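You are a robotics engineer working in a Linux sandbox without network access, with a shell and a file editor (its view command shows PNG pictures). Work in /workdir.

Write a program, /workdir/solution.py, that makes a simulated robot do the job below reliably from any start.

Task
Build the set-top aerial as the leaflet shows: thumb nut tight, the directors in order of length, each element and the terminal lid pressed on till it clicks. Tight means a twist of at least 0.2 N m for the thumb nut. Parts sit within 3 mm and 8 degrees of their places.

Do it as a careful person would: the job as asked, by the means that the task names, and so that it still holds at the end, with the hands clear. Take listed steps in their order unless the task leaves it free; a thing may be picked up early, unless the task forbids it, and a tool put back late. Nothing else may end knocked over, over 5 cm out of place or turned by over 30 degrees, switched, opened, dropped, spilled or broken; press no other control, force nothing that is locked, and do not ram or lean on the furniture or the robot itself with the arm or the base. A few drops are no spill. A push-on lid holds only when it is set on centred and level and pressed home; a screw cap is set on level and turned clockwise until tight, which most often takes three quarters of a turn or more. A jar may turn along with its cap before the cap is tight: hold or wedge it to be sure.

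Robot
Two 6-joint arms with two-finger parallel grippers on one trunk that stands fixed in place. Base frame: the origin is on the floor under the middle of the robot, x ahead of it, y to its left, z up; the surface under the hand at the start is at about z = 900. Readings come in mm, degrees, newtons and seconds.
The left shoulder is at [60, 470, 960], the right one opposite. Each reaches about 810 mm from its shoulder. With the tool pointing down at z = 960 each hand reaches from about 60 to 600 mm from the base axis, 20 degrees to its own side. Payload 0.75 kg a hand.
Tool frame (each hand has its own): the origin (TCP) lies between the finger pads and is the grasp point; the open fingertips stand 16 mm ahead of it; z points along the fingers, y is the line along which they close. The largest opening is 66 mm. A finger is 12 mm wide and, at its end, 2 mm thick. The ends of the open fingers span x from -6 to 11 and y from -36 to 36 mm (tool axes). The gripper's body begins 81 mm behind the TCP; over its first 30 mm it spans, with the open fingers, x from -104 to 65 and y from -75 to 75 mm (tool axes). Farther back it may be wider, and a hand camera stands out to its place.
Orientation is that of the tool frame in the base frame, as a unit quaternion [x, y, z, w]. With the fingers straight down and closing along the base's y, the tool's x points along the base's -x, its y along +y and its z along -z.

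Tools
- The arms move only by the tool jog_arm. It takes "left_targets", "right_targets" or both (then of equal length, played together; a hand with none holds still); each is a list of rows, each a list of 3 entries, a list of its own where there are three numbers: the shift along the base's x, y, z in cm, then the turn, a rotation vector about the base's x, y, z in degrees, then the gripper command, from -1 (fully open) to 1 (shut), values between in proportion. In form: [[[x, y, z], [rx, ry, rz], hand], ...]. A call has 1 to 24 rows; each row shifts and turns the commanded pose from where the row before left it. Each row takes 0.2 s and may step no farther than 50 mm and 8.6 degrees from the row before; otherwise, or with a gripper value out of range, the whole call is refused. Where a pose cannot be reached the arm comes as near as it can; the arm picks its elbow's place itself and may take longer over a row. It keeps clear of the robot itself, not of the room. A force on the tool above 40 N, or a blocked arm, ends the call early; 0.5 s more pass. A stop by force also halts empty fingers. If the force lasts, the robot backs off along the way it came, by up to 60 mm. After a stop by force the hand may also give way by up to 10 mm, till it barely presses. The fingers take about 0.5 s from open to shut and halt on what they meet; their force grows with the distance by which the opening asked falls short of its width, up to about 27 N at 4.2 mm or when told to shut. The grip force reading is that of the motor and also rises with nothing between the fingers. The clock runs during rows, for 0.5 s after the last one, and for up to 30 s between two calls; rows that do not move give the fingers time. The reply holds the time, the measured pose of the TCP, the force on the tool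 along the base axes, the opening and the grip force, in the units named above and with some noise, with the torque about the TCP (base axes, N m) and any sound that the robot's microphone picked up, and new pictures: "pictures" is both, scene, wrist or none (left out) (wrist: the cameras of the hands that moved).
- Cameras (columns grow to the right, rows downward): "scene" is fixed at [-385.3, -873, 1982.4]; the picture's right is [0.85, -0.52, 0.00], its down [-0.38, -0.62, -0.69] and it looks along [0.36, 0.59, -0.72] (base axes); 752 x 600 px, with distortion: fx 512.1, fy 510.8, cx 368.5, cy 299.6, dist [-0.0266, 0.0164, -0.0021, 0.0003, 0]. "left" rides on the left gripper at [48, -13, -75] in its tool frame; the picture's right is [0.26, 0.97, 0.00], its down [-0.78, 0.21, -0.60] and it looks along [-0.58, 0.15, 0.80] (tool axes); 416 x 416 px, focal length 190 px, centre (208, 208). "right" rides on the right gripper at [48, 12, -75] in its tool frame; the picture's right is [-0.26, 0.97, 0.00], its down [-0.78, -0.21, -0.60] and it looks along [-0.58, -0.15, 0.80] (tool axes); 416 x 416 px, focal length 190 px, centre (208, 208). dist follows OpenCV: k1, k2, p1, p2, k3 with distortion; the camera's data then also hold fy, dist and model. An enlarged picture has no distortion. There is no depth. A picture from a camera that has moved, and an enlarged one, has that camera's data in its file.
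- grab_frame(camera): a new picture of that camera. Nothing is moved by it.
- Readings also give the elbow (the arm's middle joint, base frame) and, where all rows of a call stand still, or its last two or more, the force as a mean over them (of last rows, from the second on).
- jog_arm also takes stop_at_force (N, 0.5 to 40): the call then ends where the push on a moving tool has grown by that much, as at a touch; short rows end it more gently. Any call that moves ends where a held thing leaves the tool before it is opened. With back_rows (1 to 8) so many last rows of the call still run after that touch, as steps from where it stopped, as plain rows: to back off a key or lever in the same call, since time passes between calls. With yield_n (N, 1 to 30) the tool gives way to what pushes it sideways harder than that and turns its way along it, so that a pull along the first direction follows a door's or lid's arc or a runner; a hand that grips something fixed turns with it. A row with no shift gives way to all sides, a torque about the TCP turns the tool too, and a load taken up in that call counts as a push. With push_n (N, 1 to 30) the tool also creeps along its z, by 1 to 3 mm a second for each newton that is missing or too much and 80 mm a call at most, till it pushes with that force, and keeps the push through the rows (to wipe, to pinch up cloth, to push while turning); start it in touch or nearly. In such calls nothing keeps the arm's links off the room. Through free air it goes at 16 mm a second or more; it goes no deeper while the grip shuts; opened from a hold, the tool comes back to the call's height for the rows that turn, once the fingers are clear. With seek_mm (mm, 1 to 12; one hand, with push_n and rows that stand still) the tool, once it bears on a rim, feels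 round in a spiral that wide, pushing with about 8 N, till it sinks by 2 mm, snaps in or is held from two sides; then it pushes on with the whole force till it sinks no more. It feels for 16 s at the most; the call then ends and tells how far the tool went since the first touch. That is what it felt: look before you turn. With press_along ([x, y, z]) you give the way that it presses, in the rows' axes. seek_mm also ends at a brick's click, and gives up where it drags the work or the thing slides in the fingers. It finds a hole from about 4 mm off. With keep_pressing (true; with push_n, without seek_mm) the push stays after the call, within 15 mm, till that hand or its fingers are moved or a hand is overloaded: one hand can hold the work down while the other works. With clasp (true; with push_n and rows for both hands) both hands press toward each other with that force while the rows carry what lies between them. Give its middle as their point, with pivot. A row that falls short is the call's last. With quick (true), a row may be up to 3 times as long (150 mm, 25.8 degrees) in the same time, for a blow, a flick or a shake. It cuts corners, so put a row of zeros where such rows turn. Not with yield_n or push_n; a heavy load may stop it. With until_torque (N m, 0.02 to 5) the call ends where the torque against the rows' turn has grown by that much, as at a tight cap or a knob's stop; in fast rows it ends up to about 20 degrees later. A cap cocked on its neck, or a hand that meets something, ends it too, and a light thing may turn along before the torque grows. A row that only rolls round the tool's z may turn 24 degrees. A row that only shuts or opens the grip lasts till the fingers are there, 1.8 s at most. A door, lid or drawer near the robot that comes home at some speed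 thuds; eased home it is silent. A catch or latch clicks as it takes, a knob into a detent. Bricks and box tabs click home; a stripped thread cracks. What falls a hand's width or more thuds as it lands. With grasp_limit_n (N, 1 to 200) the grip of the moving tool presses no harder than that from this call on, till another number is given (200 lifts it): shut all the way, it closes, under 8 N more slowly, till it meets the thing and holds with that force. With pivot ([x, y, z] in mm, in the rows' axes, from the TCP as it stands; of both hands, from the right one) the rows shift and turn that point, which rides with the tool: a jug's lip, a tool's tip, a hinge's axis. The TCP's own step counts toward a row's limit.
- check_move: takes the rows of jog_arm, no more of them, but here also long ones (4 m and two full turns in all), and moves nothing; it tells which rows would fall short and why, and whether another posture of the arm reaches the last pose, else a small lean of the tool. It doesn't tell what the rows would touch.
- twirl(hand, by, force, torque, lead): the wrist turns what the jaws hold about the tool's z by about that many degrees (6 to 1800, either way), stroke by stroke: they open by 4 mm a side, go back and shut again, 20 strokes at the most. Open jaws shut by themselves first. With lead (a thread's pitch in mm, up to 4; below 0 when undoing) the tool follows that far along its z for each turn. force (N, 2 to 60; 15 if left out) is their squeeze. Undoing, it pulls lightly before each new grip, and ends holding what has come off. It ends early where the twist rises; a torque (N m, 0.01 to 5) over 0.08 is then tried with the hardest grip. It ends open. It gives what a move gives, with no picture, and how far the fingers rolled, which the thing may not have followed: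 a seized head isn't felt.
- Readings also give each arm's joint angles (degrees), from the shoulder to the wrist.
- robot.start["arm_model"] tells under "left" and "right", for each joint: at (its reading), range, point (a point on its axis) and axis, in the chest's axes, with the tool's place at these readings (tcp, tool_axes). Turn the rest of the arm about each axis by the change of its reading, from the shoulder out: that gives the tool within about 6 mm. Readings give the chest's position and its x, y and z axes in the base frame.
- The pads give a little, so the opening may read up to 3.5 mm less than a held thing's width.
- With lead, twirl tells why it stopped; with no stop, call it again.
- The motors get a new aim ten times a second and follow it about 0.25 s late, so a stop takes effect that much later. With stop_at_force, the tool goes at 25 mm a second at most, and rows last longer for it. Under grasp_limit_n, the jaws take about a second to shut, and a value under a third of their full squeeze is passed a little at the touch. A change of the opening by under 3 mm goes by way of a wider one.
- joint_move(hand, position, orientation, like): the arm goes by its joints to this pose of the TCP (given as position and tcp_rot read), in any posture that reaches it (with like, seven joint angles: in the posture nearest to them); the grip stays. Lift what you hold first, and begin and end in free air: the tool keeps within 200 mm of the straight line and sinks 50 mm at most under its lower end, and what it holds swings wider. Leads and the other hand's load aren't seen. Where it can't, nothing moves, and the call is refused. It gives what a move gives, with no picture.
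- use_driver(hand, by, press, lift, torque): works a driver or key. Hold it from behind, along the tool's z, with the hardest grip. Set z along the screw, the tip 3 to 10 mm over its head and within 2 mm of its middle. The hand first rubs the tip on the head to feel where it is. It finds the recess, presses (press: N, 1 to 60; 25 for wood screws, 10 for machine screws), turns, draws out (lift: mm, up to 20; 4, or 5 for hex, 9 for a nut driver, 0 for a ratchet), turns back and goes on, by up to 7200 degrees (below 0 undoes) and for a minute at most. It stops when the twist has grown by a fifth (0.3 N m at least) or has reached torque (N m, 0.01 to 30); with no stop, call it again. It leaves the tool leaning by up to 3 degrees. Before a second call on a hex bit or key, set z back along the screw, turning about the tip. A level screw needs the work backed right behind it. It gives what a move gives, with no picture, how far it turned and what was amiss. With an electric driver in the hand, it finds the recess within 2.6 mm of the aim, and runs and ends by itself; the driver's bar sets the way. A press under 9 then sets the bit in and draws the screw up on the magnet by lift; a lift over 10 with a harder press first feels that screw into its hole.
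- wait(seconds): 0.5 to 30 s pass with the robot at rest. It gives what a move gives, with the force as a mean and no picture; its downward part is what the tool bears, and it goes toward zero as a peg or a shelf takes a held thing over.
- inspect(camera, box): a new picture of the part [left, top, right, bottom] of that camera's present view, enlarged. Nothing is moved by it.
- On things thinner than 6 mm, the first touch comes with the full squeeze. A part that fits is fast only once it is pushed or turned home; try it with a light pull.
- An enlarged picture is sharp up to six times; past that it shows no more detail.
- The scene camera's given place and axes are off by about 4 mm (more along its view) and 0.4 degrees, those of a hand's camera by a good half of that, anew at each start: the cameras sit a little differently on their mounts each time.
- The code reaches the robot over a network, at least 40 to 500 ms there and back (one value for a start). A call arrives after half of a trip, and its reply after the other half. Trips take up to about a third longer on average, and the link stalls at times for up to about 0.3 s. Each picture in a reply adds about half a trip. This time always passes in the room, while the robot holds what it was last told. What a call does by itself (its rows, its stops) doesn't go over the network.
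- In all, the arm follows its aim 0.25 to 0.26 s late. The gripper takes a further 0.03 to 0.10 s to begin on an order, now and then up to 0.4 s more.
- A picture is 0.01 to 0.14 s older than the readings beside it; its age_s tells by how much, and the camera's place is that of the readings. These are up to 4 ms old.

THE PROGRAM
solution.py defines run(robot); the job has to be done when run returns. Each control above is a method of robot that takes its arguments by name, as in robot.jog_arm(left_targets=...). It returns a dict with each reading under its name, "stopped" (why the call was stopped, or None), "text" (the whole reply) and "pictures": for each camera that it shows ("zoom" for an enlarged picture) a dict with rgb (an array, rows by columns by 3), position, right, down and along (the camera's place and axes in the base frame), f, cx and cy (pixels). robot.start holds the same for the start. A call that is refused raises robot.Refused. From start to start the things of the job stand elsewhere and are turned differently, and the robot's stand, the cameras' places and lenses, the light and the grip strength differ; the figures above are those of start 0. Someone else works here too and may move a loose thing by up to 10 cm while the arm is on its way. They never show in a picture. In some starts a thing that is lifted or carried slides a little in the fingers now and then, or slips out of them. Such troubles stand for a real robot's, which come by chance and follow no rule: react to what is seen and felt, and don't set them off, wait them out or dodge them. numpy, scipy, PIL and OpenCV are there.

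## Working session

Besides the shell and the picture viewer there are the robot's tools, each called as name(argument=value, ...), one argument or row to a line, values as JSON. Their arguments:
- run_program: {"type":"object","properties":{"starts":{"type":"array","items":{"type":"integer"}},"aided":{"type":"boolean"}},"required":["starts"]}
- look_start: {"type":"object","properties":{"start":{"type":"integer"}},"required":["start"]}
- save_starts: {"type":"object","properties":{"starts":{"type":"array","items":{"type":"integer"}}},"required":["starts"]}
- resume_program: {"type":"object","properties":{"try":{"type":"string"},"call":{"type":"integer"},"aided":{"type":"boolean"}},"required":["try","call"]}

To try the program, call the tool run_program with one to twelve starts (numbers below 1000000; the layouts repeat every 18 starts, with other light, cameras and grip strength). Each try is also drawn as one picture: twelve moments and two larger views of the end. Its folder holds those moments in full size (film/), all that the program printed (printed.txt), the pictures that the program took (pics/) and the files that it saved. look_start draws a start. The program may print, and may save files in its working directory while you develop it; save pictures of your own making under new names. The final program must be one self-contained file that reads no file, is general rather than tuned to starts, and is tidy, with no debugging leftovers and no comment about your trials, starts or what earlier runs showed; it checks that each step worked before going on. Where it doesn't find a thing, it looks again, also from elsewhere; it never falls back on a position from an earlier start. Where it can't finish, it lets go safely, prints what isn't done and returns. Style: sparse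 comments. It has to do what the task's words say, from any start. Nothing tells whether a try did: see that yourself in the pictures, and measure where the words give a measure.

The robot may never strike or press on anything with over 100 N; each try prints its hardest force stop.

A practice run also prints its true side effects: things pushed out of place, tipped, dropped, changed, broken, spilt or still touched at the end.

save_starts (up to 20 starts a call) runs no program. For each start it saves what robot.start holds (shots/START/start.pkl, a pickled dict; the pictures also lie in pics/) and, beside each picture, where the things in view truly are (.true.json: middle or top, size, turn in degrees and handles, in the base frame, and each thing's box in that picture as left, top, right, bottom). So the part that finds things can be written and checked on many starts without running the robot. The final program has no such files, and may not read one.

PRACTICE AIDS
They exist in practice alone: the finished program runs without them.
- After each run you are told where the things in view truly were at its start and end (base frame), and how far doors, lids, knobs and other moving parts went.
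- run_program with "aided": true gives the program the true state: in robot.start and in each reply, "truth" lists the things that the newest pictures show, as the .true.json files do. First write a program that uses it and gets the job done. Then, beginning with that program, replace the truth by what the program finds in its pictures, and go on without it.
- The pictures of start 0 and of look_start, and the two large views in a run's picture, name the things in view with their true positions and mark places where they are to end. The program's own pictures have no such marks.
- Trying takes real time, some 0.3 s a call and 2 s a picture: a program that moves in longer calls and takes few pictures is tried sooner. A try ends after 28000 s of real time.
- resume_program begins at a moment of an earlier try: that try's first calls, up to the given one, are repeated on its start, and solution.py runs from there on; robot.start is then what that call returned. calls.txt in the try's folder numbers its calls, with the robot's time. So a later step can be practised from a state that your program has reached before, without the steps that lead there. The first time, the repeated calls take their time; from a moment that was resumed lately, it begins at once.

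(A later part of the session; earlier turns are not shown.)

View /workdir/runs/002_start0/leaf.png

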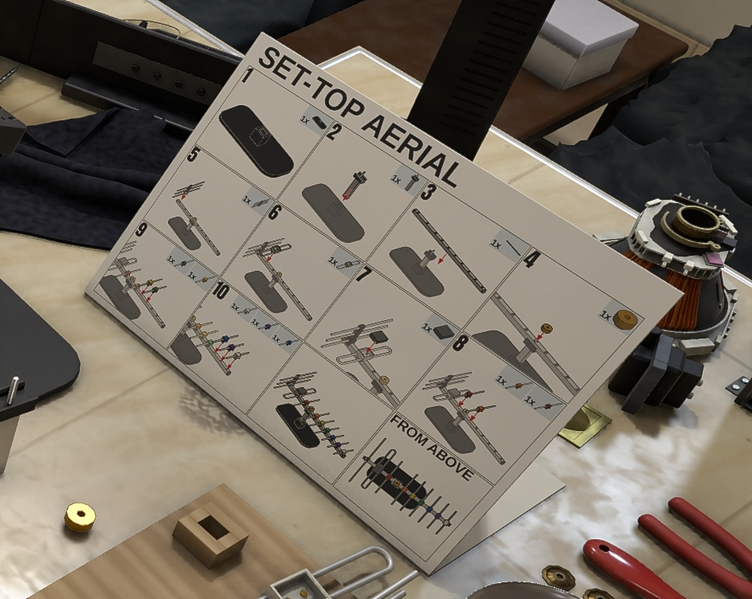

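View /workdir/runs/002_start0/film.png

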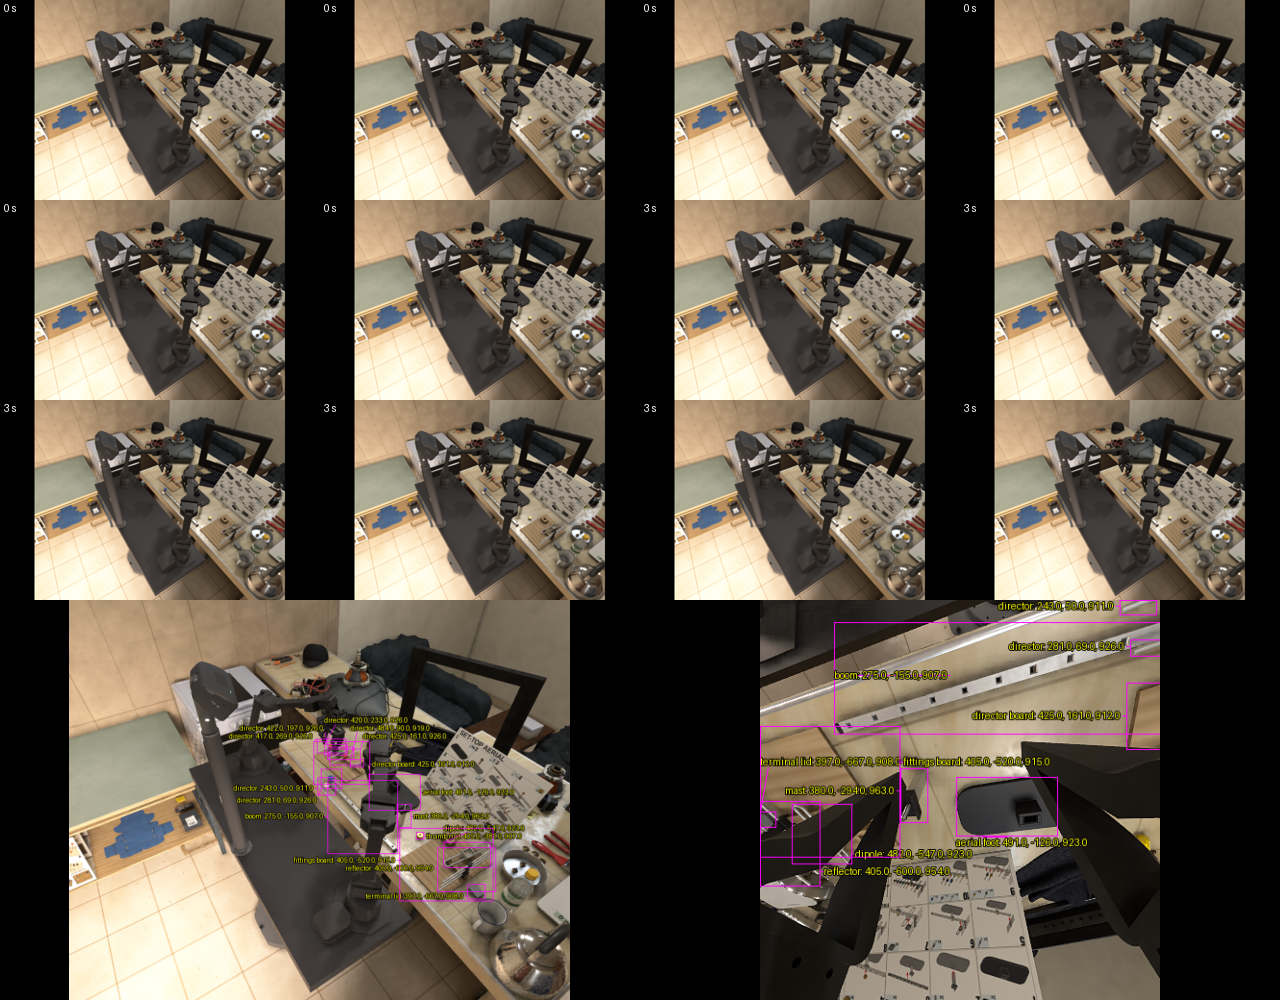

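View /workdir/runs/002_start0/l2.png

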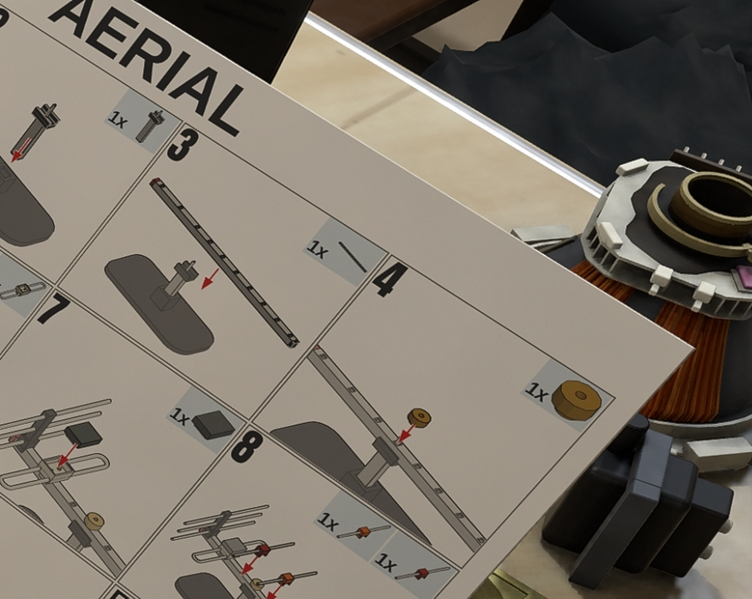

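View /workdir/runs/002_start0/l4.png

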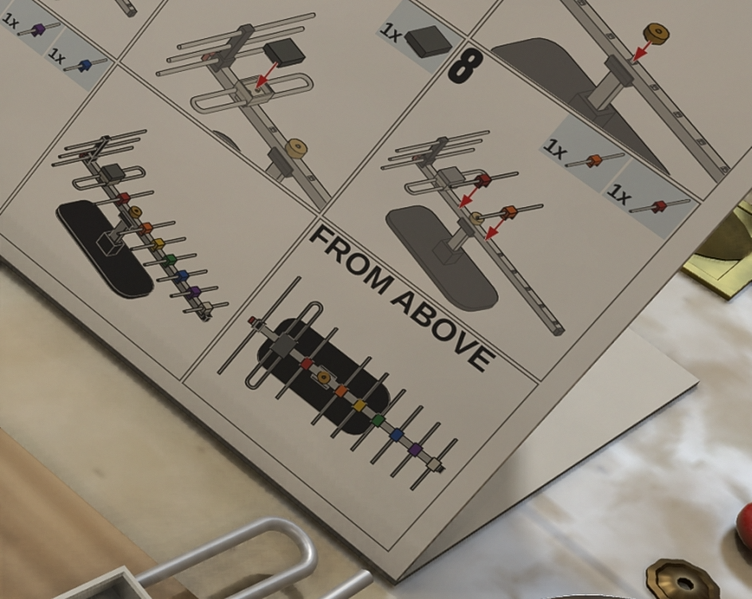

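View /workdir/runs/002_start0/fit.png

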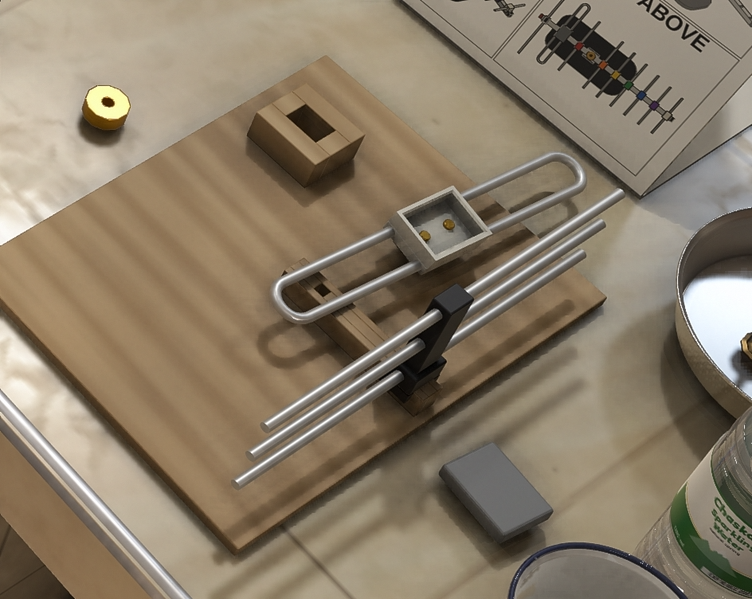

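View /workdir/runs/002_start0/dir.png

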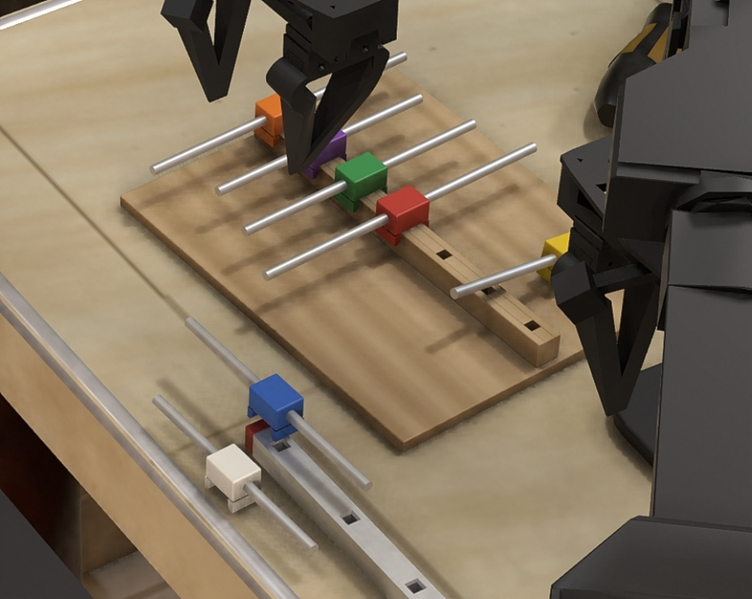

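```bash
cd /workdir; mkdir -p dev tmp; cat > dev/mont.py <<'E'
import sys
from PIL import Image, ImageDraw
def mont(files,out,cols=3,w=None,labels=None):
    ims=[Image.open(f).convert('RGB') if isinstance(f,str) else Image.fromarray(f) for f in files]
    if w: ims=[i.resize((w,int(i.height*w/i.width)),Image.LANCZOS) for i in ims]
    W=max(i.width for i in ims);H=max(i.height for i in ims)
    rows=(len(ims)+cols-1)//cols
    M=Image.new('RGB',(W*cols,H*rows))
    d=ImageDraw.Draw(M)
    for k,i in enumerate(ims):
        M.paste(i,((k%cols)*W,(k//cols)*H))
        l=labels[k] if labels else (files[k].split('/')[-1] if isinstance(files[k],str) else str(k))
        d.text(((k%cols)*W+2,(k//cols)*H+2),str(l),fill=(255,255,0),stroke_width=1,stroke_fill=(0,0,0))
    M.save(out)
if __name__=='__main__':
    mont(sys.argv[4:],sys.argv[1],int(sys.argv[2]),int(sys.argv[3]) or None)
E
python3 - <<'E'
import sys; sys.path.insert(0,'dev')
from mont import mont
mont([f'shots/{s}/pics/000_scene.png' for s in (1,2,3,5,6,8)],'tmp/m.png',3,620,labels=[1,2,3,5,6,8])
import numpy,scipy,cv2;print(numpy.__version__,scipy.__version__,cv2.__version__)
import importlib
for m in 'torch numba sklearn skimage matplotlib mujoco jax'.split():
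    try: importlib.import_module(m);print(m,'ok')
    except Exception as e: print(m,'no')
E
```

```text
2.3.5 1.16.1 4.12.0
torch no
numba no
sklearn no
skimage no
matplotlib no
mujoco ok
jax no
```

View /workdir/tmp/m.png

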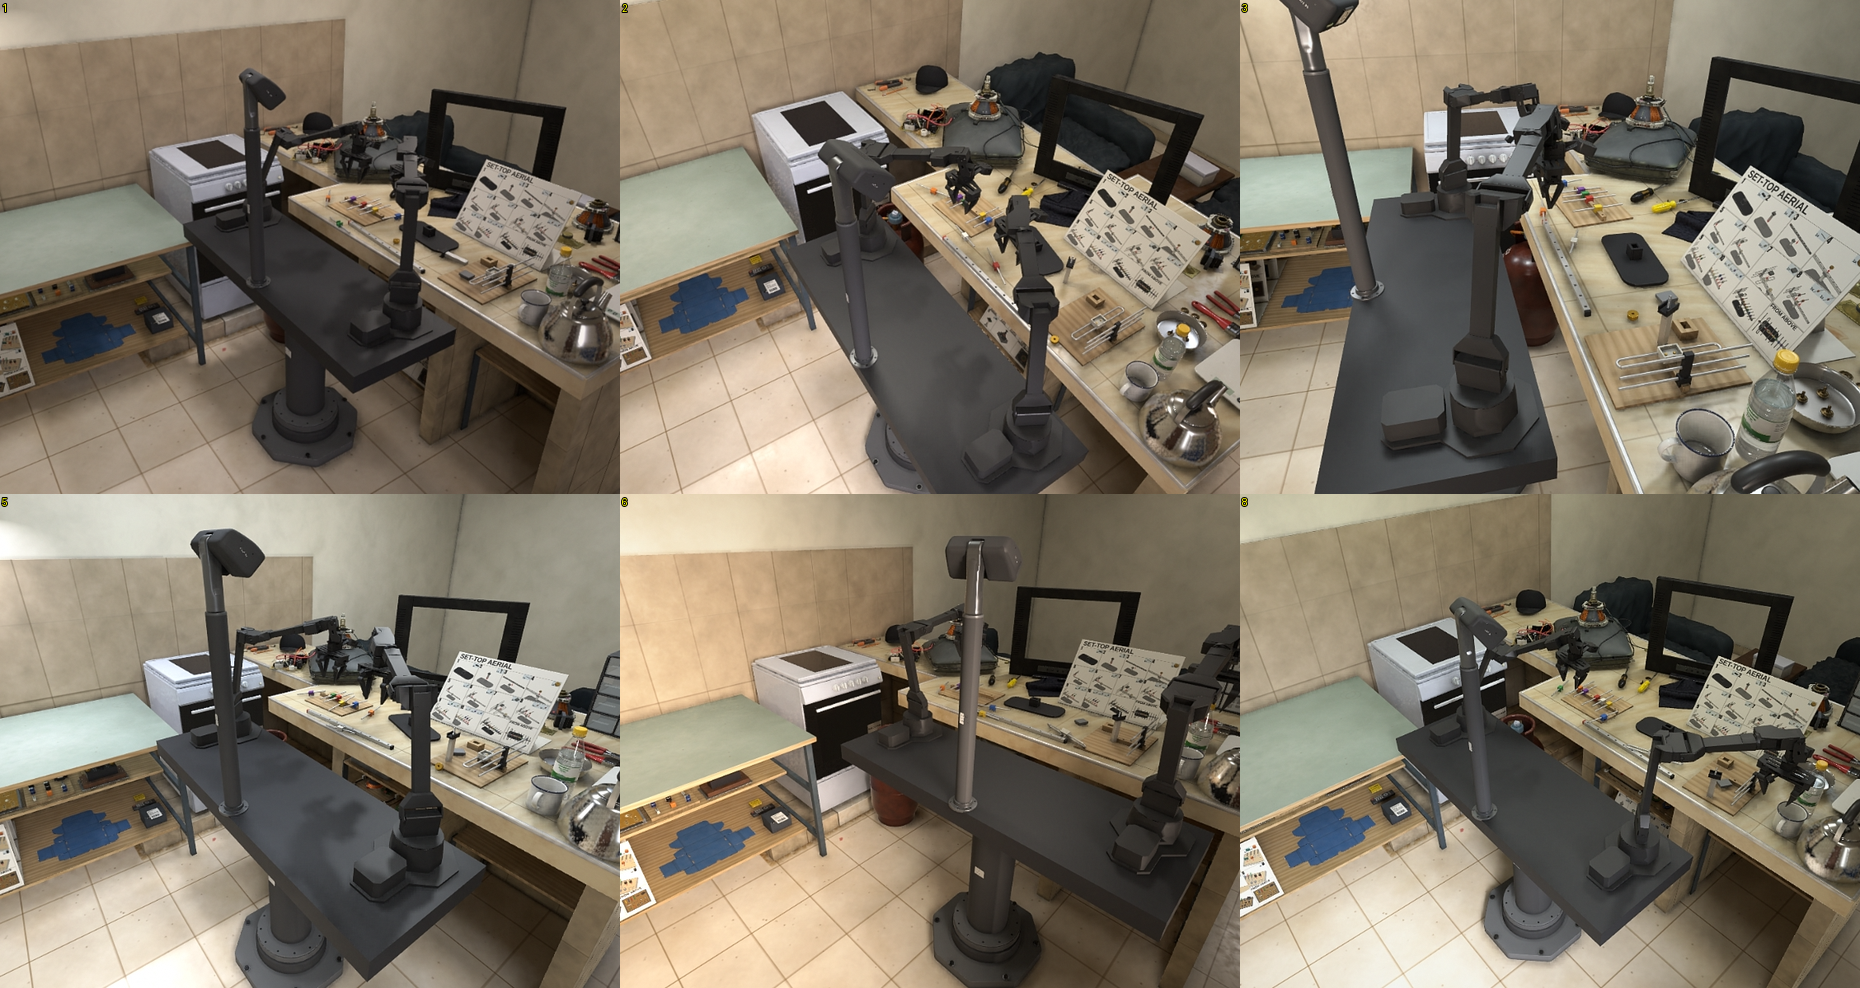

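```bash
cd /workdir; cat > solution.py <<'E'
import numpy as np, os, sys, time, pickle
from PIL import Image
from scipy.spatial.transform import Rotation as Ro
def run(robot):
    log=open('log.txt','w')
    def P(*a): print(*a,file=log,flush=True)
    P(os.getcwd(), os.path.exists('/workdir/dev/mont.py'), os.cpu_count())
    def show(r,h='right'):
        P(round(time.time()%1000,1),r['time'],r[h+'_position'],np.round(Ro.from_quat(r[h+'_tcp_rot']).as_euler('zyx',degrees=True),1),r[h+'_contact_force'],r[h+'_moment'],r[h+'_width'],r[h+'_gripper_force'],r[h+'_joint angles'],r['stopped'])
    show(robot.start)
    def j(d,rot=(0,0,0),g=-1,n=1,**k):
        r=robot.jog_arm(right_targets=[[[x/10/n for x in d],[x/n for x in rot],g]]*n,**k); P('cmd',d,rot,g,n,k); show(r); return r
    r=j((0,0,0)); P(r['text']); P(list(r.keys()))
    j((0,0,0),n=5)
    j((50,0,0),n=3); j((0,0,0)); j((0,0,0),n=5)
    j((-50,0,0),n=3); j((0,0,0))
    j((0,50,0),n=3); j((0,-50,0),n=3)
    j((0,0,-50),n=3); j((0,0,50),n=3)
    for i in range(8): j((1,0,0))
    for i in range(12): j((-1,0,0))
    for i in range(10): j((0,1,0))
    for i in range(10): j((0,0,-1))
    for i in range(10): j((0,0,1))
    for i in range(5): j((0,0,0),(0,0,1))
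    for i in range(5): j((0,0,0),(0,1,0))
    r=j((0,0,0),g=1); r=j((0,0,0),g=0,pictures='wrist'); P(r['text'])
    r=robot.inspect(camera='right',box=[0,0,416,416]); z=r['pictures']['zoom'];P({a:(v if a!='rgb' else v.shape) for a,v in z.items()}, r['text'],list(r.keys())); Image.fromarray(z['rgb']).save('a.png')
    r=robot.inspect(camera='right',box=[108,108,308,308]); z=r['pictures']['zoom'];P({a:(v if a!='rgb' else v.shape) for a,v in z.items()}, r['text']); Image.fromarray(z['rgb']).save('b.png')
    r=robot.check_move(right_targets=[[[20,0,0],[0,0,0],-1],[[20,0,0],[0,0,0],-1]]); P(r)
    r=robot.wait(seconds=1); P(r['text']); P(r.get('truth'))
E
```

```text
(no output)
```

run_program(
  starts=[0],
  aided=true,
)

```text
start 0: the program ran to its end; ended at 70 s after 77 calls; force stops 0; side effects: none; picture: runs/003_start0/film.png
truly, at the start (base frame, mm): aerial foot middle [491.0, -126.0, 923.0], turned -93.0 degrees; mast middle [380.0, -294.0, 963.0], turned 172.0 degrees; boom middle [275.0, -155.0, 907.0], turned -90.0 degrees; thumb nut middle [405.0, -381.0, 907.0], turned 74.0 degrees; reflector middle [405.0, -600.0, 954.0], turned -90.0 degrees; dipole middle [482.0, -547.0, 923.0], turned -95.0 degrees; director middle [425.0, 161.0, 926.0], turned -86.0 degrees; director middle [417.0, 269.0, 926.0], turned -86.0 degrees; director middle [484.0, 90.0, 919.0], turned -85.0 degrees; director middle [422.0, 197.0, 926.0], turned -86.0 degrees; director middle [281.0, 69.0, 926.0], turned 3.0 degrees; director middle [420.0, 233.0, 926.0], turned -86.0 degrees; director middle [243.0, 50.0, 911.0], turned -177.0 degrees; terminal lid middle [397.0, -667.0, 908.0], turned 173.0 degrees; director board middle [425.0,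 161.0, 912.0], turned -86.0 degrees; fittings board middle [405.0, -520.0, 915.0], turned -90.0 degrees
truly, at the end (base frame, mm): aerial foot middle [491.0, -126.0, 923.0], turned -93.0 degrees; mast middle [380.0, -294.0, 963.0], turned 172.0 degrees; boom middle [275.0, -155.0, 907.0], turned -90.0 degrees; thumb nut middle [405.0, -381.0, 907.0], turned 74.0 degrees; reflector middle [405.0, -600.0, 954.0], turned -90.0 degrees; dipole middle [482.0, -547.0, 923.0], turned -95.0 degrees; director middle [425.0, 161.0, 926.0], turned -86.0 degrees; director middle [417.0, 269.0, 926.0], turned -86.0 degrees; director middle [484.0, 90.0, 919.0], turned -85.0 degrees; director middle [422.0, 197.0, 926.0], turned -86.0 degrees; director middle [281.0, 69.0, 926.0], turned 3.0 degrees; director middle [420.0, 233.0, 926.0], turned -86.0 degrees; director middle [243.0, 50.0, 911.0], turned -177.0 degrees; terminal lid middle [397.0, -667.0, 908.0], turned 173.0 degrees; director board middle [425.0, 161.0, 912.0], turned -86.0 degrees; fittings board middle [405.0, -520.0, 915.0], turned -90.0 degrees
```

```bash
cd /workdir; cat runs/003*/log.txt | cut -c1-700
```

```text
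/workdir/runs/003_start0 True 2
516.7 0.0 [296.4, -192.6, 1114.8] [179.9  -0.6 179.3] [-0.2, -0.1, -0.2] [0.03, 0.01, -0.02] 66.1 0.0 [49.5, 2.6, 0.0, 76.4, 0.0, 101.9, 49.4] None
cmd (0, 0, 0) (0, 0, 0) -1 1 {}
517.3 0.8 [296.4, -192.6, 1114.9] [179.9  -0.6 179.4] [-1.6, -1.6, -1.6] [0.04, -0.09, 0.02] 66.1 0.0 [49.5, 2.6, 0.0, 76.4, 0.0, 101.9, 49.3] None
time: 0.8
left_position: [276.6, 84.9, 1113.5]
left_tcp_rot: [0.002, 1.0, 0.008, -0.003]
left_contact_force: [0.1, 0.7, 0.3]
left_mean force: [0.32, 0.42, -0.33]
left_moment: [-0.06, 0.0, 0.02]
left_width: 65.9
left_gripper_force: 0.0
left_joint angles: [60.7, 20.4, 0.0, 51.6, 0.0, 109.0, 60.4]
left_elbow: [136.3, 333.0, 1221.9]
right_position: [296.4, -192.6, 1114.9]
right_tcp_rot: [-0.001, 1.0, -0.005, -0.005]
right_contact_force: [-1.6, -1.6, -1.6]
right_mean force: [-0.68, -1.31, -1.53]
right_moment: [0.04, -0.09, 0.02]
right_width: 66.1
right_gripper_force: 0.0
right_joint angles: [49.5, 2.6, 0.0, 76.4, 0.0, 101.9, 49.3]
right_elbow: [107.7, -415.4, 1255.5]
right joints allow a turn about the tool's z of: [120.0, -220.0]
chest position: [-0.0, -0.0, 960.0]
chest axes: [[1.0, 0.0, 0.0], [0.0, 1.0, 0.0], [0.0, 0.0, 1.0]]
['stopped', 'text', 'time', 'left_position', 'left_tcp_rot', 'left_contact_force', 'left_mean force', 'left_moment', 'left_width', 'left_gripper_force', 'left_joint angles', 'left_elbow', 'right_position', 'right_tcp_rot', 'right_contact_force', 'right_mean force', 'right_moment', 'right_width', 'right_gripper_force', 'right_joint angles', 'right_elbow', "right joints allow a turn about the tool's z of", 'chest position', 'chest axes', 'truth', 'pictures']
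cmd (0, 0, 0) (0, 0, 0) -1 5 {}
518.3 2.5 [296.4, -192.6, 1115.0] [179.9  -0.6 179.4] [-1.7, -1.1, -1.0] [-0.02, -0.13, -0.01] 66.1 0.1 [49.5, 2.6, 0.0, 76.4, 0.0, 101.9, 49.3] None
cmd (50, 0, 0) (0, 0, 0) -1 3 {}
519.1 3.7 [344.4, -193.7, 1114.4] [179.9  -0.5 179.5] [-5.6, -4.2, -4.3] [0.09, -0.13, -0.02] 66.1 0.0 [44.2, 9.2, 0.0, 67.7, 0.0, 103.8, 44.1] None
cmd (0, 0, 0) (0, 0, 0) -1 1 {}
519.7 4.6 [344.7, -193.5, 1114.7] [179.9  -0.5 179.5] [-4.7, -4.9, -5.1] [0.06, -0.15, -0.03] 66.1 0.1 [44.2, 9.3, 0.0, 67.6, 0.0, 103.8, 44.0] None
cmd (0, 0, 0) (0, 0, 0) -1 5 {}
520.7 6.3 [344.8, -193.4, 1114.8] [179.9  -0.5 179.5] [-4.3, -3.5, -3.2] [0.07, -0.11, -0.04] 66.1 0.1 [44.2, 9.3, 0.0, 67.6, 0.1, 103.9, 44.0] None
cmd (-50, 0, 0) (0, 0, 0) -1 3 {}
522.3 7.6 [298.4, -190.5, 1111.9] [179.8  -1.  178.9] [4.9, 5.8, 3.3] [-0.16, 0.03, -0.02] 66.1 0.2 [49.5, 3.5, 0.0, 75.8, 0.0, 102.2, 49.3] None
cmd (0, 0, 0) (0, 0, 0) -1 1 {}
522.8 8.4 [298.2, -190.7, 1111.6] [179.8  -1.  178.9] [5.2, 5.6, 2.9] [-0.12, 0.08, -0.03] 66.1 0.0 [49.5, 3.5, 0.0, 75.8, 0.0, 102.2, 49.3] None
cmd (0, 50, 0) (0, 0, 0) -1 3 {}
523.5 9.7 [296.5, -144.7, 1113.9] [179.8  -0.5 179.4] [-3.8, -5.7, -4.5] [0.12, -0.1, 0.01] 66.1 0.1 [54.0, 10.5, 0.0, 66.1, 0.0, 104.2, 53.8] None
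cmd (0, -50, 0) (0, 0, 0) -1 3 {}
524.4 11.0 [298.1, -189.5, 1110.9] [179.9  -1.  179. ] [5.3, 7.0, 4.9] [-0.14, 0.06, -0.03] 66.1 0.2 [49.6, 3.6, 0.0, 75.9, 0.1, 102.1, 49.5] None
cmd (0, 0, -50) (0, 0, 0) -1 3 {}
525.5 12.2 [297.3, -191.0, 1062.2] [179.8  -1.  179. ] [4.6, 4.9, 2.8] [-0.17, 0.09, 0.01] 66.1 0.0 [49.6, 2.3, 0.0, 86.8, 0.1, 92.4, 49.3] None
cmd (0, 0, 50) (0, 0, 0) -1 3 {}
526.6 13.5 [295.8, -193.8, 1114.4] [179.8  -0.5 179.5] [-4.0, -3.8, -3.4] [0.12, -0.09, 0.0] 66.1 0.0 [49.5, 2.2, 0.0, 77.0, 0.1, 101.6, 49.3] None
cmd (1, 0, 0) (0, 0, 0) -1 1 {}
527.1 14.3 [296.1, -194.1, 1114.9] [179.9  -0.5 179.5] [-3.7, -5.1, -4.6] [0.12, -0.15, -0.01] 66.1 0.0 [49.4, 2.2, 0.0, 76.8, 0.1, 101.7, 49.2] None
cmd (1, 0, 0) (0, 0, 0) -1 1 {}
527.6 15.2 [296.9, -193.7, 1114.6] [179.8  -0.5 179.5] [-4.8, -5.7, -4.1] [0.11, -0.1, -0.01] 66.1 0.0 [49.3, 2.4, 0.0, 76.7, 0.1, 101.7, 49.1] None
cmd (1, 0, 0) (0, 0, 0) -1 1 {}
528.2 16.1 [298.1, -193.5, 1114.2] [179.8  -0.5 179.4] [-3.0, -3.8, -4.4] [0.02, -0.09, 0.0] 66.1 0.0 [49.2, 2.6, 0.0, 76.5, 0.1, 101.7, 49.1] None
cmd (1, 0, 0) (0, 0, 0) -1 1 {}
528.7 16.9 [298.2, -193.4, 1114.3] [179.9  -0.5 179.4] [-4.3, -4.2, -3.1] [0.07, -0.04, -0.01] 66.1 0.0 [49.2, 2.6, 0.0, 76.4, 0.1, 101.8, 49.1] None
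cmd (1, 0, 0) (0, 0, 0) -1 1 {}
529.1 17.8 [299.5, -193.2, 1114.6] [179.8  -0.5 179.5] [-2.9, -4.1, -2.1] [0.05, -0.05, 0.01] 66.1 0.1 [49.1, 2.8, 0.0, 76.1, 0.1, 101.8, 48.9] None
cmd (1, 0, 0) (0, 0, 0) -1 1 {}
529.9 18.6 [300.7, -193.3, 1114.5] [179.8  -0.5 179.5] [-4.0, -3.2, -4.6] [0.1, -0.12, -0.02] 66.1 0.1 [48.9, 3.0, 0.0, 75.9, 0.1, 101.9, 48.7] None
cmd (1, 0, 0) (0, 0, 0) -1 1 {}
530.3 19.5 [301.2, -193.0, 1114.8] [179.8  -0.5 179.5] [-4.7, -3.8, -4.0] [0.15, -0.14, -0.01] 66.1 0.1 [48.9, 3.1, 0.0, 75.7, 0.1, 102.0, 48.7] None
cmd (1, 0, 0) (0, 0, 0) -1 1 {}
530.7 20.4 [302.7, -193.2, 1115.2] [179.8  -0.5 179.5] [-4.9, -4.7, -5.0] [0.07, -0.12, -0.02] 66.1 0.0 [48.7, 3.3, 0.0, 75.4, 0.1, 102.1, 48.5] None
cmd (-1, 0, 0) (0, 0, 0) -1 1 {}
531.2 21.2 [302.8, -193.2, 1115.3] [179.8  -0.5 179.5] [-1.6, -2.2, -2.8] [0.13, -0.14, 0.01] 66.1 0.0 [48.7, 3.3, 0.0, 75.3, 0.1, 102.1, 48.5] None
cmd (-1, 0, 0) (0, 0, 0) -1 1 {}
531.6 22.1 [302.8, -193.2, 1115.4] [179.8  -0.5 179.5] [-1.9, -2.5, -2.5] [0.04, -0.11, 0.01] 66.1 0.1 [48.7, 3.4, 0.0, 75.3, 0.1, 102.1, 48.5] None
cmd (-1, 0, 0) (0, 0, 0) -1 1 {}
532.0 22.9 [302.8, -193.2, 1115.3] [179.8  -0.5 179.5] [2.8, 2.4, 2.5] [-0.08, 0.0, -0.02] 66.1 0.0 [48.7, 3.4, 0.0, 75.3, 0.1, 102.1, 48.5] None
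cmd (-1, 0, 0) (0, 0, 0) -1 1 {}
532.9 23.8 [302.5, -193.6, 1113.7] [179.9  -0.7 179.3] [3.4, 3.2, 3.9] [-0.13, 0.06, -0.01] 66.1 0.1 [48.7, 3.4, 0.0, 75.6, 0.1, 102.1, 48.6] None
cmd (-1, 0, 0) (0, 0, 0) -1 1 {}
533.5 24.6 [302.4, -193.5, 1113.7] [179.9  -0.7 179.3] [1.5, 1.5, 1.5] [-0.03, -0.04, -0.01] 66.1 0.1 [48.7, 3.3, 0.0, 75.6, 0.1, 102.1, 48.6] None
cmd (-1, 0, 0) (0, 0, 0) -1 1 {}
534.2 25.5 [301.1, -192.7, 1113.2] [179.9  -0.8 179.2] [4.8, 4.1, 3.0] [-0.07, 0.05, 0.0] 66.1 0.0 [49.0, 3.3, 0.0, 75.7, 0.1, 102.1, 48.9] None
cmd (-1, 0, 0) (0, 0, 0) -1 1 {}
534.9 26.4 [299.4, -191.9, 1112.1] [179.9  -0.9 179. ] [4.4, 5.2, 3.7] [-0.15, 0.09, 0.02] 66.1 0.2 [49.2, 3.3, 0.0, 75.9, 0.1, 102.1, 49.1] None
cmd (-1, 0, 0) (0, 0, 0) -1 1 {}
535.5 27.2 [299.2, -191.9, 1111.9] [179.9  -0.9 179. ] [3.0, 4.2, 1.5] [-0.02, 0.0, 0.02] 66.1 0.1 [49.2, 3.3, 0.0, 76.0, 0.1, 102.1, 49.1] None
cmd (-1, 0, 0) (0, 0, 0) -1 1 {}
536.1 28.1 [299.0, -192.0, 1111.6] [179.9  -1.  179. ] [4.5, 5.4, 3.6] [-0.08, 0.0, 0.0] 66.1 0.1 [49.2, 3.3, 0.0, 76.1, 0.1, 102.1, 49.1] None
cmd (-1, 0, 0) (0, 0, 0) -1 1 {}
537.0 28.9 [298.0, -192.0, 1111.5] [179.9  -1.  178.9] [4.7, 5.6, 4.4] [-0.11, 0.09, -0.02] 66.1 0.1 [49.4, 3.2, 0.0, 76.3, 0.1, 102.0, 49.3] None
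cmd (-1, 0, 0) (0, 0, 0) -1 1 {}
537.6 29.8 [296.5, -191.8, 1111.4] [179.9  -1.  178.9] [4.5, 5.5, 4.1] [-0.16, 0.09, 0.0] 66.1 0.1 [49.6, 3.0, 0.0, 76.5, 0.1, 102.0, 49.5] None
cmd (-1, 0, 0) (0, 0, 0) -1 1 {}
538.3 30.7 [294.9, -191.7, 1111.3] [179.9  -1.  178.9] [5.4, 5.7, 3.4] [-0.15, 0.08, 0.02] 66.1 0.1 [49.8, 2.9, 0.0, 76.7, 0.1, 101.9, 49.6] None
cmd (0, 1, 0) (0, 0, 0) -1 1 {}
539.0 31.5 [294.5, -191.5, 1111.3] [179.9  -1.  178.9] [1.5, 0.6, -1.2] [0.04, -0.06, 0.03] 66.1 0.1 [49.8, 2.8, 0.0, 76.8, 0.1, 101.9, 49.7] None
cmd (0, 1, 0) (0, 0, 0) -1 1 {}
539.6 32.4 [294.3, -191.1, 1111.4] [179.9  -1.  178.9] [0.9, 0.3, -1.5] [-0.1, 0.04, 0.0] 66.1 0.0 [49.9, 2.8, 0.0, 76.7, 0.1, 101.9, 49.8] None
cmd (0, 1, 0) (0, 0, 0) -1 1 {}
540.2 33.2 [293.9, -190.7, 1111.5] [179.9  -1.  178.9] [-0.6, 0.7, -1.0] [-0.05, 0.01, 0.04] 66.1 0.1 [50.0, 2.8, 0.0, 76.7, 0.1, 101.9, 49.8] None
cmd (0, 1, 0) (0, 0, 0) -1 1 {}
541.1 34.1 [293.4, -190.2, 1111.6] [179.9  -0.9 179. ] [-2.0, -2.8, -3.7] [0.03, -0.04, -0.01] 66.1 0.0 [50.1, 2.8, 0.0, 76.7, 0.1, 101.9, 49.9] None
cmd (0, 1, 0) (0, 0, 0) -1 1 {}
541.5 35.0 [293.0, -189.6, 1112.2] [179.9  -0.9 179.1] [-2.5, -3.5, -4.4] [-0.07, 0.02, 0.04] 66.1 0.1 [50.2, 2.8, 0.0, 76.6, 0.1, 101.9, 50.1] None
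cmd (0, 1, 0) (0, 0, 0) -1 1 {}
542.0 35.8 [292.9, -188.7, 1113.4] [179.9  -0.7 179.2] [-2.9, -4.6, -3.4] [0.0, -0.09, 0.0] 66.1 0.0 [50.3, 2.8, 0.0, 76.3, 0.1, 101.9, 50.2] None
cmd (0, 1, 0) (0, 0, 0) -1 1 {}
542.6 36.7 [292.7, -187.9, 1114.4] [179.9  -0.6 179.4] [-3.3, -3.7, -3.9] [0.1, -0.09, 0.01] 66.1 0.0 [50.4, 2.8, 0.0, 76.2, 0.1, 101.9, 50.3] None
cmd (0, 1, 0) (0, 0, 0) -1 1 {}
543.3 37.5 [292.5, -187.1, 1114.8] [179.9  -0.5 179.4] [-3.3, -4.6, -3.7] [0.1, -0.1, 0.05] 66.1 0.0 [50.5, 2.9, 0.0, 76.1, 0.1, 101.9, 50.4] None
cmd (0, 1, 0) (0, 0, 0) -1 1 {}
544.0 38.4 [292.5, -185.9, 1115.2] [179.9  -0.5 179.5] [-2.9, -5.4, -4.4] [0.14, -0.12, -0.01] 66.1 0.0 [50.7, 3.1, 0.0, 75.7, 0.1, 102.0, 50.5] None
cmd (0, 1, 0) (0, 0, 0) -1 1 {}
544.9 39.2 [292.1, -185.0, 1114.9] [179.9  -0.6 179.4] [-3.2, -4.6, -3.0] [0.04, -0.06, 0.02] 66.1 0.0 [50.8, 3.1, 0.0, 75.7, 0.1, 102.0, 50.6] None
cmd (0, 0, -1) (0, 0, 0) -1 1 {}
545.4 40.1 [292.2, -184.9, 1115.0] [179.9  -0.5 179.4] [-3.2, -5.2, -3.9] [0.02, -0.02, 0.01] 66.1 0.0 [50.8, 3.2, 0.0, 75.6, 0.1, 102.0, 50.7] None
cmd (0, 0, -1) (0, 0, 0) -1 1 {}
546.1 41.0 [292.2, -184.8, 1114.9] [179.9  -0.6 179.4] [-1.7, -1.9, -0.9] [-0.12, 0.1, 0.0] 66.1 0.0 [50.8, 3.2, 0.0, 75.6, 0.1, 102.0, 50.7] None
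cmd (0, 0, -1) (0, 0, 0) -1 1 {}
546.7 41.8 [292.8, -184.4, 1114.7] [179.9  -0.3 179.7] [-0.7, -0.8, 1.9] [-0.17, 0.1, -0.02] 66.1 0.0 [50.8, 3.2, 0.0, 75.6, 0.1, 101.8, 50.7] None
cmd (0, 0, -1) (0, 0, 0) -1 1 {}
547.1 42.7 [293.3, -183.9, 1113.9] [179.9  -0.3 179.8] [1.0, 0.1, 3.9] [-0.14, 0.08, 0.02] 66.1 0.0 [50.8, 3.2, 0.0, 75.7, 0.1, 101.5, 50.7] None
cmd (0, 0, -1) (0, 0, 0) -1 1 {}
547.6 43.5 [293.1, -183.8, 1113.3] [179.9  -0.3 179.8] [1.6, 1.3, 2.0] [-0.13, 0.14, 0.01] 66.1 0.1 [50.8, 3.2, 0.0, 75.9, 0.1, 101.4, 50.7] None
cmd (0, 0, -1) (0, 0, 0) -1 1 {}
548.4 44.4 [293.0, -183.6, 1112.4] [179.9  -0.3 179.7] [0.5, 1.3, 3.6] [-0.13, 0.12, 0.03] 66.1 0.1 [50.8, 3.2, 0.0, 76.1, 0.1, 101.2, 50.7] None
cmd (0, 0, -1) (0, 0, 0) -1 1 {}
548.9 45.2 [293.5, -183.3, 1111.1] [179.9  -0.3 179.7] [1.3, 2.2, 2.8] [-0.11, 0.09, 0.04] 66.1 0.0 [50.8, 3.2, 0.0, 76.3, 0.1, 101.0, 50.7] None
cmd (0, 0, -1) (0, 0, 0) -1 1 {}
549.4 46.1 [293.3, -183.7, 1108.4] [179.9  -0.5 179.5] [1.8, 2.8, 3.1] [-0.15, 0.12, 0.02] 66.1 0.1 [50.8, 3.2, 0.0, 76.8, 0.1, 100.7, 50.7] None
cmd (0, 0, -1) (0, 0, 0) -1 1 {}
550.1 47.0 [293.4, -183.3, 1107.3] [179.9  -0.5 179.5] [2.7, 1.9, 3.7] [-0.15, 0.08, 0.03] 66.1 0.1 [50.8, 3.2, 0.0, 77.0, 0.1, 100.5, 50.7] None
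cmd (0, 0, -1) (0, 0, 0) -1 1 {}
550.6 47.8 [293.3, -183.3, 1107.2] [179.9  -0.5 179.5] [1.0, 1.4, 2.2] [-0.11, 0.09, 0.03] 66.1 0.0 [50.8, 3.2, 0.0, 77.0, 0.1, 100.5, 50.7] None
cmd (0, 0, 1) (0, 0, 0) -1 1 {}
551.3 48.7 [293.3, -183.3, 1107.0] [179.9  -0.5 179.5] [2.2, 2.1, 2.5] [-0.15, 0.12, 0.02] 66.1 0.0 [50.8, 3.2, 0.0, 77.1, 0.1, 100.4, 50.7] None
cmd (0, 0, 1) (0, 0, 0) -1 1 {}
552.3 49.5 [293.3, -183.3, 1107.0] [179.9  -0.5 179.5] [-1.2, -2.2, -2.1] [0.09, -0.12, -0.01] 66.1 0.0 [50.8, 3.2, 0.0, 77.1, 0.1, 100.4, 50.7] None
cmd (0, 0, 1) (0, 0, 0) -1 1 {}
552.9 50.4 [292.9, -183.7, 1107.0] [179.9  -0.6 179.4] [-2.8, -3.6, -3.8] [0.15, -0.13, 0.01] 66.1 0.1 [50.8, 3.2, 0.0, 77.1, 0.1, 100.6, 50.7] None
cmd (0, 0, 1) (0, 0, 0) -1 1 {}
553.5 51.2 [293.0, -183.8, 1108.5] [179.9  -0.6 179.4] [-3.8, -4.8, -4.0] [0.11, -0.11, 0.01] 66.1 0.0 [50.8, 3.2, 0.0, 76.7, 0.1, 100.8, 50.7] None
cmd (0, 0, 1) (0, 0, 0) -1 1 {}
554.2 52.1 [292.7, -183.7, 1109.4] [179.9  -0.5 179.5] [-2.8, -5.4, -5.2] [0.11, -0.15, 0.03] 66.1 0.0 [50.8, 3.2, 0.0, 76.6, 0.1, 101.0, 50.7] None
cmd (0, 0, 1) (0, 0, 0) -1 1 {}
554.9 52.9 [292.8, -183.8, 1111.0] [179.9  -0.5 179.5] [-3.6, -3.6, -3.5] [0.14, -0.15, 0.01] 66.1 0.1 [50.8, 3.3, 0.0, 76.3, 0.1, 101.2, 50.7] None
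cmd (0, 0, 1) (0, 0, 0) -1 1 {}
555.6 53.8 [292.4, -184.3, 1111.1] [179.9  -0.6 179.4] [-2.7, -4.6, -3.9] [0.1, -0.08, 0.0] 66.1 0.1 [50.8, 3.3, 0.0, 76.3, 0.1, 101.4, 50.7] None
cmd (0, 0, 1) (0, 0, 0) -1 1 {}
556.6 54.7 [292.4, -184.2, 1112.8] [179.9  -0.6 179.4] [-3.6, -3.6, -4.7] [0.13, -0.09, 0.01] 66.1 0.0 [50.8, 3.3, 0.0, 75.9, 0.1, 101.6, 50.7] None
cmd (0, 0, 1) (0, 0, 0) -1 1 {}
557.1 55.5 [292.3, -184.2, 1113.4] [179.9  -0.6 179.4] [-3.4, -5.0, -3.6] [0.17, -0.12, 0.03] 66.1 0.1 [50.8, 3.3, 0.0, 75.8, 0.1, 101.8, 50.7] None
cmd (0, 0, 1) (0, 0, 0) -1 1 {}
557.8 56.4 [292.2, -184.4, 1114.6] [179.8  -0.6 179.4] [-3.4, -3.9, -4.7] [0.16, -0.11, 0.0] 66.1 0.0 [50.8, 3.3, 0.0, 75.6, 0.1, 102.0, 50.7] None
cmd (0, 0, 0) (0, 0, 1) -1 1 {}
558.5 57.2 [292.2, -184.4, 1114.9] [179.   -0.6 179.4] [-2.9, -4.3, -2.8] [0.06, -0.15, 0.0] 66.1 0.0 [50.8, 3.3, 0.0, 75.5, 0.1, 102.0, 49.8] None
cmd (0, 0, 0) (0, 0, 1) -1 1 {}
559.2 58.1 [292.3, -184.4, 1115.0] [178.   -0.6 179.5] [-2.9, -3.6, -3.6] [0.09, -0.09, -0.01] 66.1 0.1 [50.8, 3.3, 0.0, 75.5, 0.1, 102.1, 48.9] None
cmd (0, 0, 0) (0, 0, 1) -1 1 {}
559.8 59.0 [292.3, -184.3, 1115.1] [177.4  -0.6 179.5] [-3.3, -3.7, -3.0] [0.08, -0.11, 0.0] 66.1 0.0 [50.8, 3.3, 0.0, 75.4, 0.1, 102.1, 48.2] None
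cmd (0, 0, 0) (0, 0, 1) -1 1 {}
560.7 59.8 [292.5, -184.1, 1115.2] [176.   -0.6 179.5] [-1.7, -4.0, -2.6] [0.02, -0.12, -0.04] 66.1 0.0 [50.8, 3.3, 0.0, 75.4, 0.1, 102.1, 46.8] None
cmd (0, 0, 0) (0, 0, 1) -1 1 {}
561.4 60.7 [292.5, -184.1, 1115.2] [175.3  -0.5 179.4] [-0.6, -1.9, 0.2] [-0.06, 0.02, -0.03] 66.1 0.0 [50.8, 3.3, 0.0, 75.4, 0.1, 102.1, 46.1] None
cmd (0, 0, 0) (0, 1, 0) -1 1 {}
561.8 61.5 [291.3, -183.2, 1114.4] [175.   -1.1 179.4] [-3.0, -4.4, -4.3] [0.12, -0.12, 0.01] 66.1 0.0 [50.8, 3.6, 0.0, 75.2, 0.6, 102.4, 45.8] None
cmd (0, 0, 0) (0, 1, 0) -1 1 {}
562.3 62.4 [291.6, -183.7, 1114.9] [174.8  -2.2 179.4] [-3.9, -4.4, -5.0] [0.1, -0.1, -0.07] 66.1 0.0 [50.3, 4.0, 0.0, 74.6, 1.4, 103.3, 45.4] None
cmd (0, 0, 0) (0, 1, 0) -1 1 {}
562.8 63.2 [291.3, -183.3, 1114.6] [174.9  -3.3 179.5] [-3.5, -3.8, -4.6] [0.12, -0.15, -0.03] 66.1 0.1 [49.9, 4.5, 0.0, 74.1, 2.3, 104.0, 45.2] None
cmd (0, 0, 0) (0, 1, 0) -1 1 {}
563.4 64.1 [291.4, -183.2, 1115.1] [174.8  -4.  179.4] [-3.9, -6.0, -3.9] [0.08, -0.17, -0.03] 66.1 0.1 [49.7, 5.0, 0.0, 73.3, 2.7, 104.8, 45.1] None
cmd (0, 0, 0) (0, 1, 0) -1 1 {}
564.3 65.0 [290.3, -183.5, 1115.3] [174.9  -5.1 179.5] [-3.1, -4.9, -4.5] [0.08, -0.15, -0.02] 66.1 0.1 [49.2, 5.3, 0.0, 73.0, 3.7, 105.5, 44.9] None
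cmd (0, 0, 0) (0, 0, 0) 1 1 {}
564.9 66.2 [290.5, -183.2, 1114.9] [174.8  -5.4 179.3] [-3.0, -3.4, -4.6] [0.05, -0.13, 0.01] 0.0 19.0 [49.2, 5.6, 0.0, 72.7, 3.8, 105.8, 44.9] None
cmd (0, 0, 0) (0, 0, 0) 0 1 {'pictures': 'wrist'}
566.0 67.7 [290.6, -183.1, 1114.9] [174.8  -5.4 179.3] [0.3, 1.5, 0.3] [-0.05, -0.04, -0.03] 33.1 0.0 [49.2, 5.6, 0.0, 72.7, 3.8, 105.8, 44.9] None
time: 67.7
left_position: [276.5, 85.0, 1113.8]
left_tcp_rot: [0.002, 1.0, 0.009, -0.003]
left_contact_force: [-0.1, -0.6, 0.7]
left_mean force: [-0.2, 0.43, -0.05]
left_moment: [-0.05, 0.03, -0.03]
left_width: 65.9
left_gripper_force: 0.1
left_joint angles: [60.7, 20.4, 0.0, 51.5, -0.1, 109.2, 60.4]
left_elbow: [139.2, 331.8, 1223.1]
right_position: [290.6, -183.1, 1114.9]
right_tcp_rot: [-0.045, 0.998, -0.004, -0.047]
right_contact_force: [0.3, 1.5, 0.3]
right_mean force: [0.69, 0.79, 0.81]
right_moment: [-0.05, -0.04, -0.03]
right_width: 33.1
right_gripper_force: 0.0
right_joint angles: [49.2, 5.6, 0.0, 72.7, 3.8, 105.8, 44.9]
right_elbow: [117.4, -402.8, 1253.6]
right joints allow a turn about the tool's z of: [130.0, -220.0]
chest position: [-0.0, -0.0, 960.0]
chest axes: [[1.0, 0.0, 0.0], [0.0, 1.0, 0.0], [0.0, 0.0, 1.0]]
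{'position': array([ 249.1, -174.3, 1193.1]), 'right': array([ 0.1659,  0.9857, -0.0294]), 'down': array([ 0.8438, -0.1264,  0.5217]), 'along': array([ 0.5105, -0.1113, -0.8527]), 'f': 189.8, 'cx': 208.0, 'cy': 208.0, 'age_s': 0.107, 'rgb': (416, 416, 3)} 1.00 times; it has an f, cx and cy of its own ['stopped', 'text', '1.00 times; it has an f, cx and cy of its own', 'truth', 'pictures']
{'position': array([ 249.1, -174.3, 1193.1]), 'right': array([ 0.1659,  0.9857, -0.0295]), 'down': array([ 0.8438, -0.1264,  0.5216]), 'along': array([ 0.5105, -0.1113, -0.8527]), 'f': 394.7, 'cx': 208.0, 'cy': 208.0, 'age_s': 0.136, 'rgb': (416, 416, 3)} 2.08 times; it has an f, cx and cy of its own
{'stopped': None, 'text': 'right hand would fall short: row 1, 2 (row 1: joint 5 at its end (1 is at the shoulder); short by 55.0 mm and 0.0 degrees; no clear posture reaches the last pose from here)', 'right hand would fall short': 'row 1, 2 (row 1: joint 5 at its end (1 is at the shoulder); short by 55.0 mm and 0.0 degrees; no clear posture reaches the last pose from here)', 'truth': [{'name': 'aerial foot', 'centre': [491.0, -126.0, 923.0], 'size': [260.0, 124.0, 46.0], 'yaw': -93.0, 'tilt': 0, 'foot_top_z': [900.0, 946.0]}, {'name': 'mast', 'centre': [380.0, -294.0, 963.0], 'size': [40.0, 24.0, 126.0], 'yaw': 172.0, 'tilt': 0, 'foot_top_z': [900.0, 1026.0]}, {'name': 'boom', 'centre': [2
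time: 70.2
left_position: [276.5, 85.0, 1113.8]
left_tcp_rot: [0.002, 1.0, 0.009, -0.003]
left_contact_force: [-0.6, 0.3, 0.1]
left_mean force: [0.01, 0.14, -0.16]
left_moment: [-0.02, 0.0, 0.01]
left_width: 65.9
left_gripper_force: 0.0
left_joint angles: [60.7, 20.4, 0.0, 51.5, -0.1, 109.2, 60.4]
left_elbow: [139.2, 331.8, 1223.1]
right_position: [290.5, -183.2, 1114.9]
right_tcp_rot: [-0.045, 0.998, -0.004, -0.047]
right_contact_force: [0.7, 0.5, 0.3]
right_mean force: [0.49, 0.98, 0.59]
right_moment: [-0.02, -0.05, -0.04]
right_width: 33.1
right_gripper_force: 0.1
right_joint angles: [49.2, 5.6, 0.0, 72.7, 3.8, 105.8, 44.9]
right_elbow: [117.4, -402.8, 1253.6]
chest position: [-0.0, -0.0, 960.0]
chest axes: [[1.0, 0.0, 0.0], [0.0, 1.0, 0.0], [0.0, 0.0, 1.0]]
[{'name': 'aerial foot', 'centre': [491.0, -126.0, 923.0], 'size': [260.0, 124.0, 46.0], 'yaw': -93.0, 'tilt': 0, 'foot_top_z': [900.0, 946.0]}, {'name': 'mast', 'centre': [380.0, -294.0, 963.0], 'size': [40.0, 24.0, 126.0], 'yaw': 172.0, 'tilt': 0, 'foot_top_z': [900.0, 1026.0]}, {'name': 'boom', 'centre': [275.0, -155.0, 907.0], 'size': [464.0, 15.0, 15.0], 'yaw': -90.0, 'tilt': 0, 'foot_top_z': [900.0, 915.0]}, {'name': 'thumb nut', 'centre': [405.0, -381.0, 907.0], 'size': [26.0, 26.0, 15.0], 'yaw': 74.0, 'tilt': 0, 'foot_top_z': [900.0, 915.0]}, {'name': 'reflector', 'centre': [405.0, -600.0, 954.0], 'size': [18.0, 260.0, 79.0], 'yaw': -90.0, 'tilt': 0, 'foot_top_z': [915.0, 994.0]}, {'
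```

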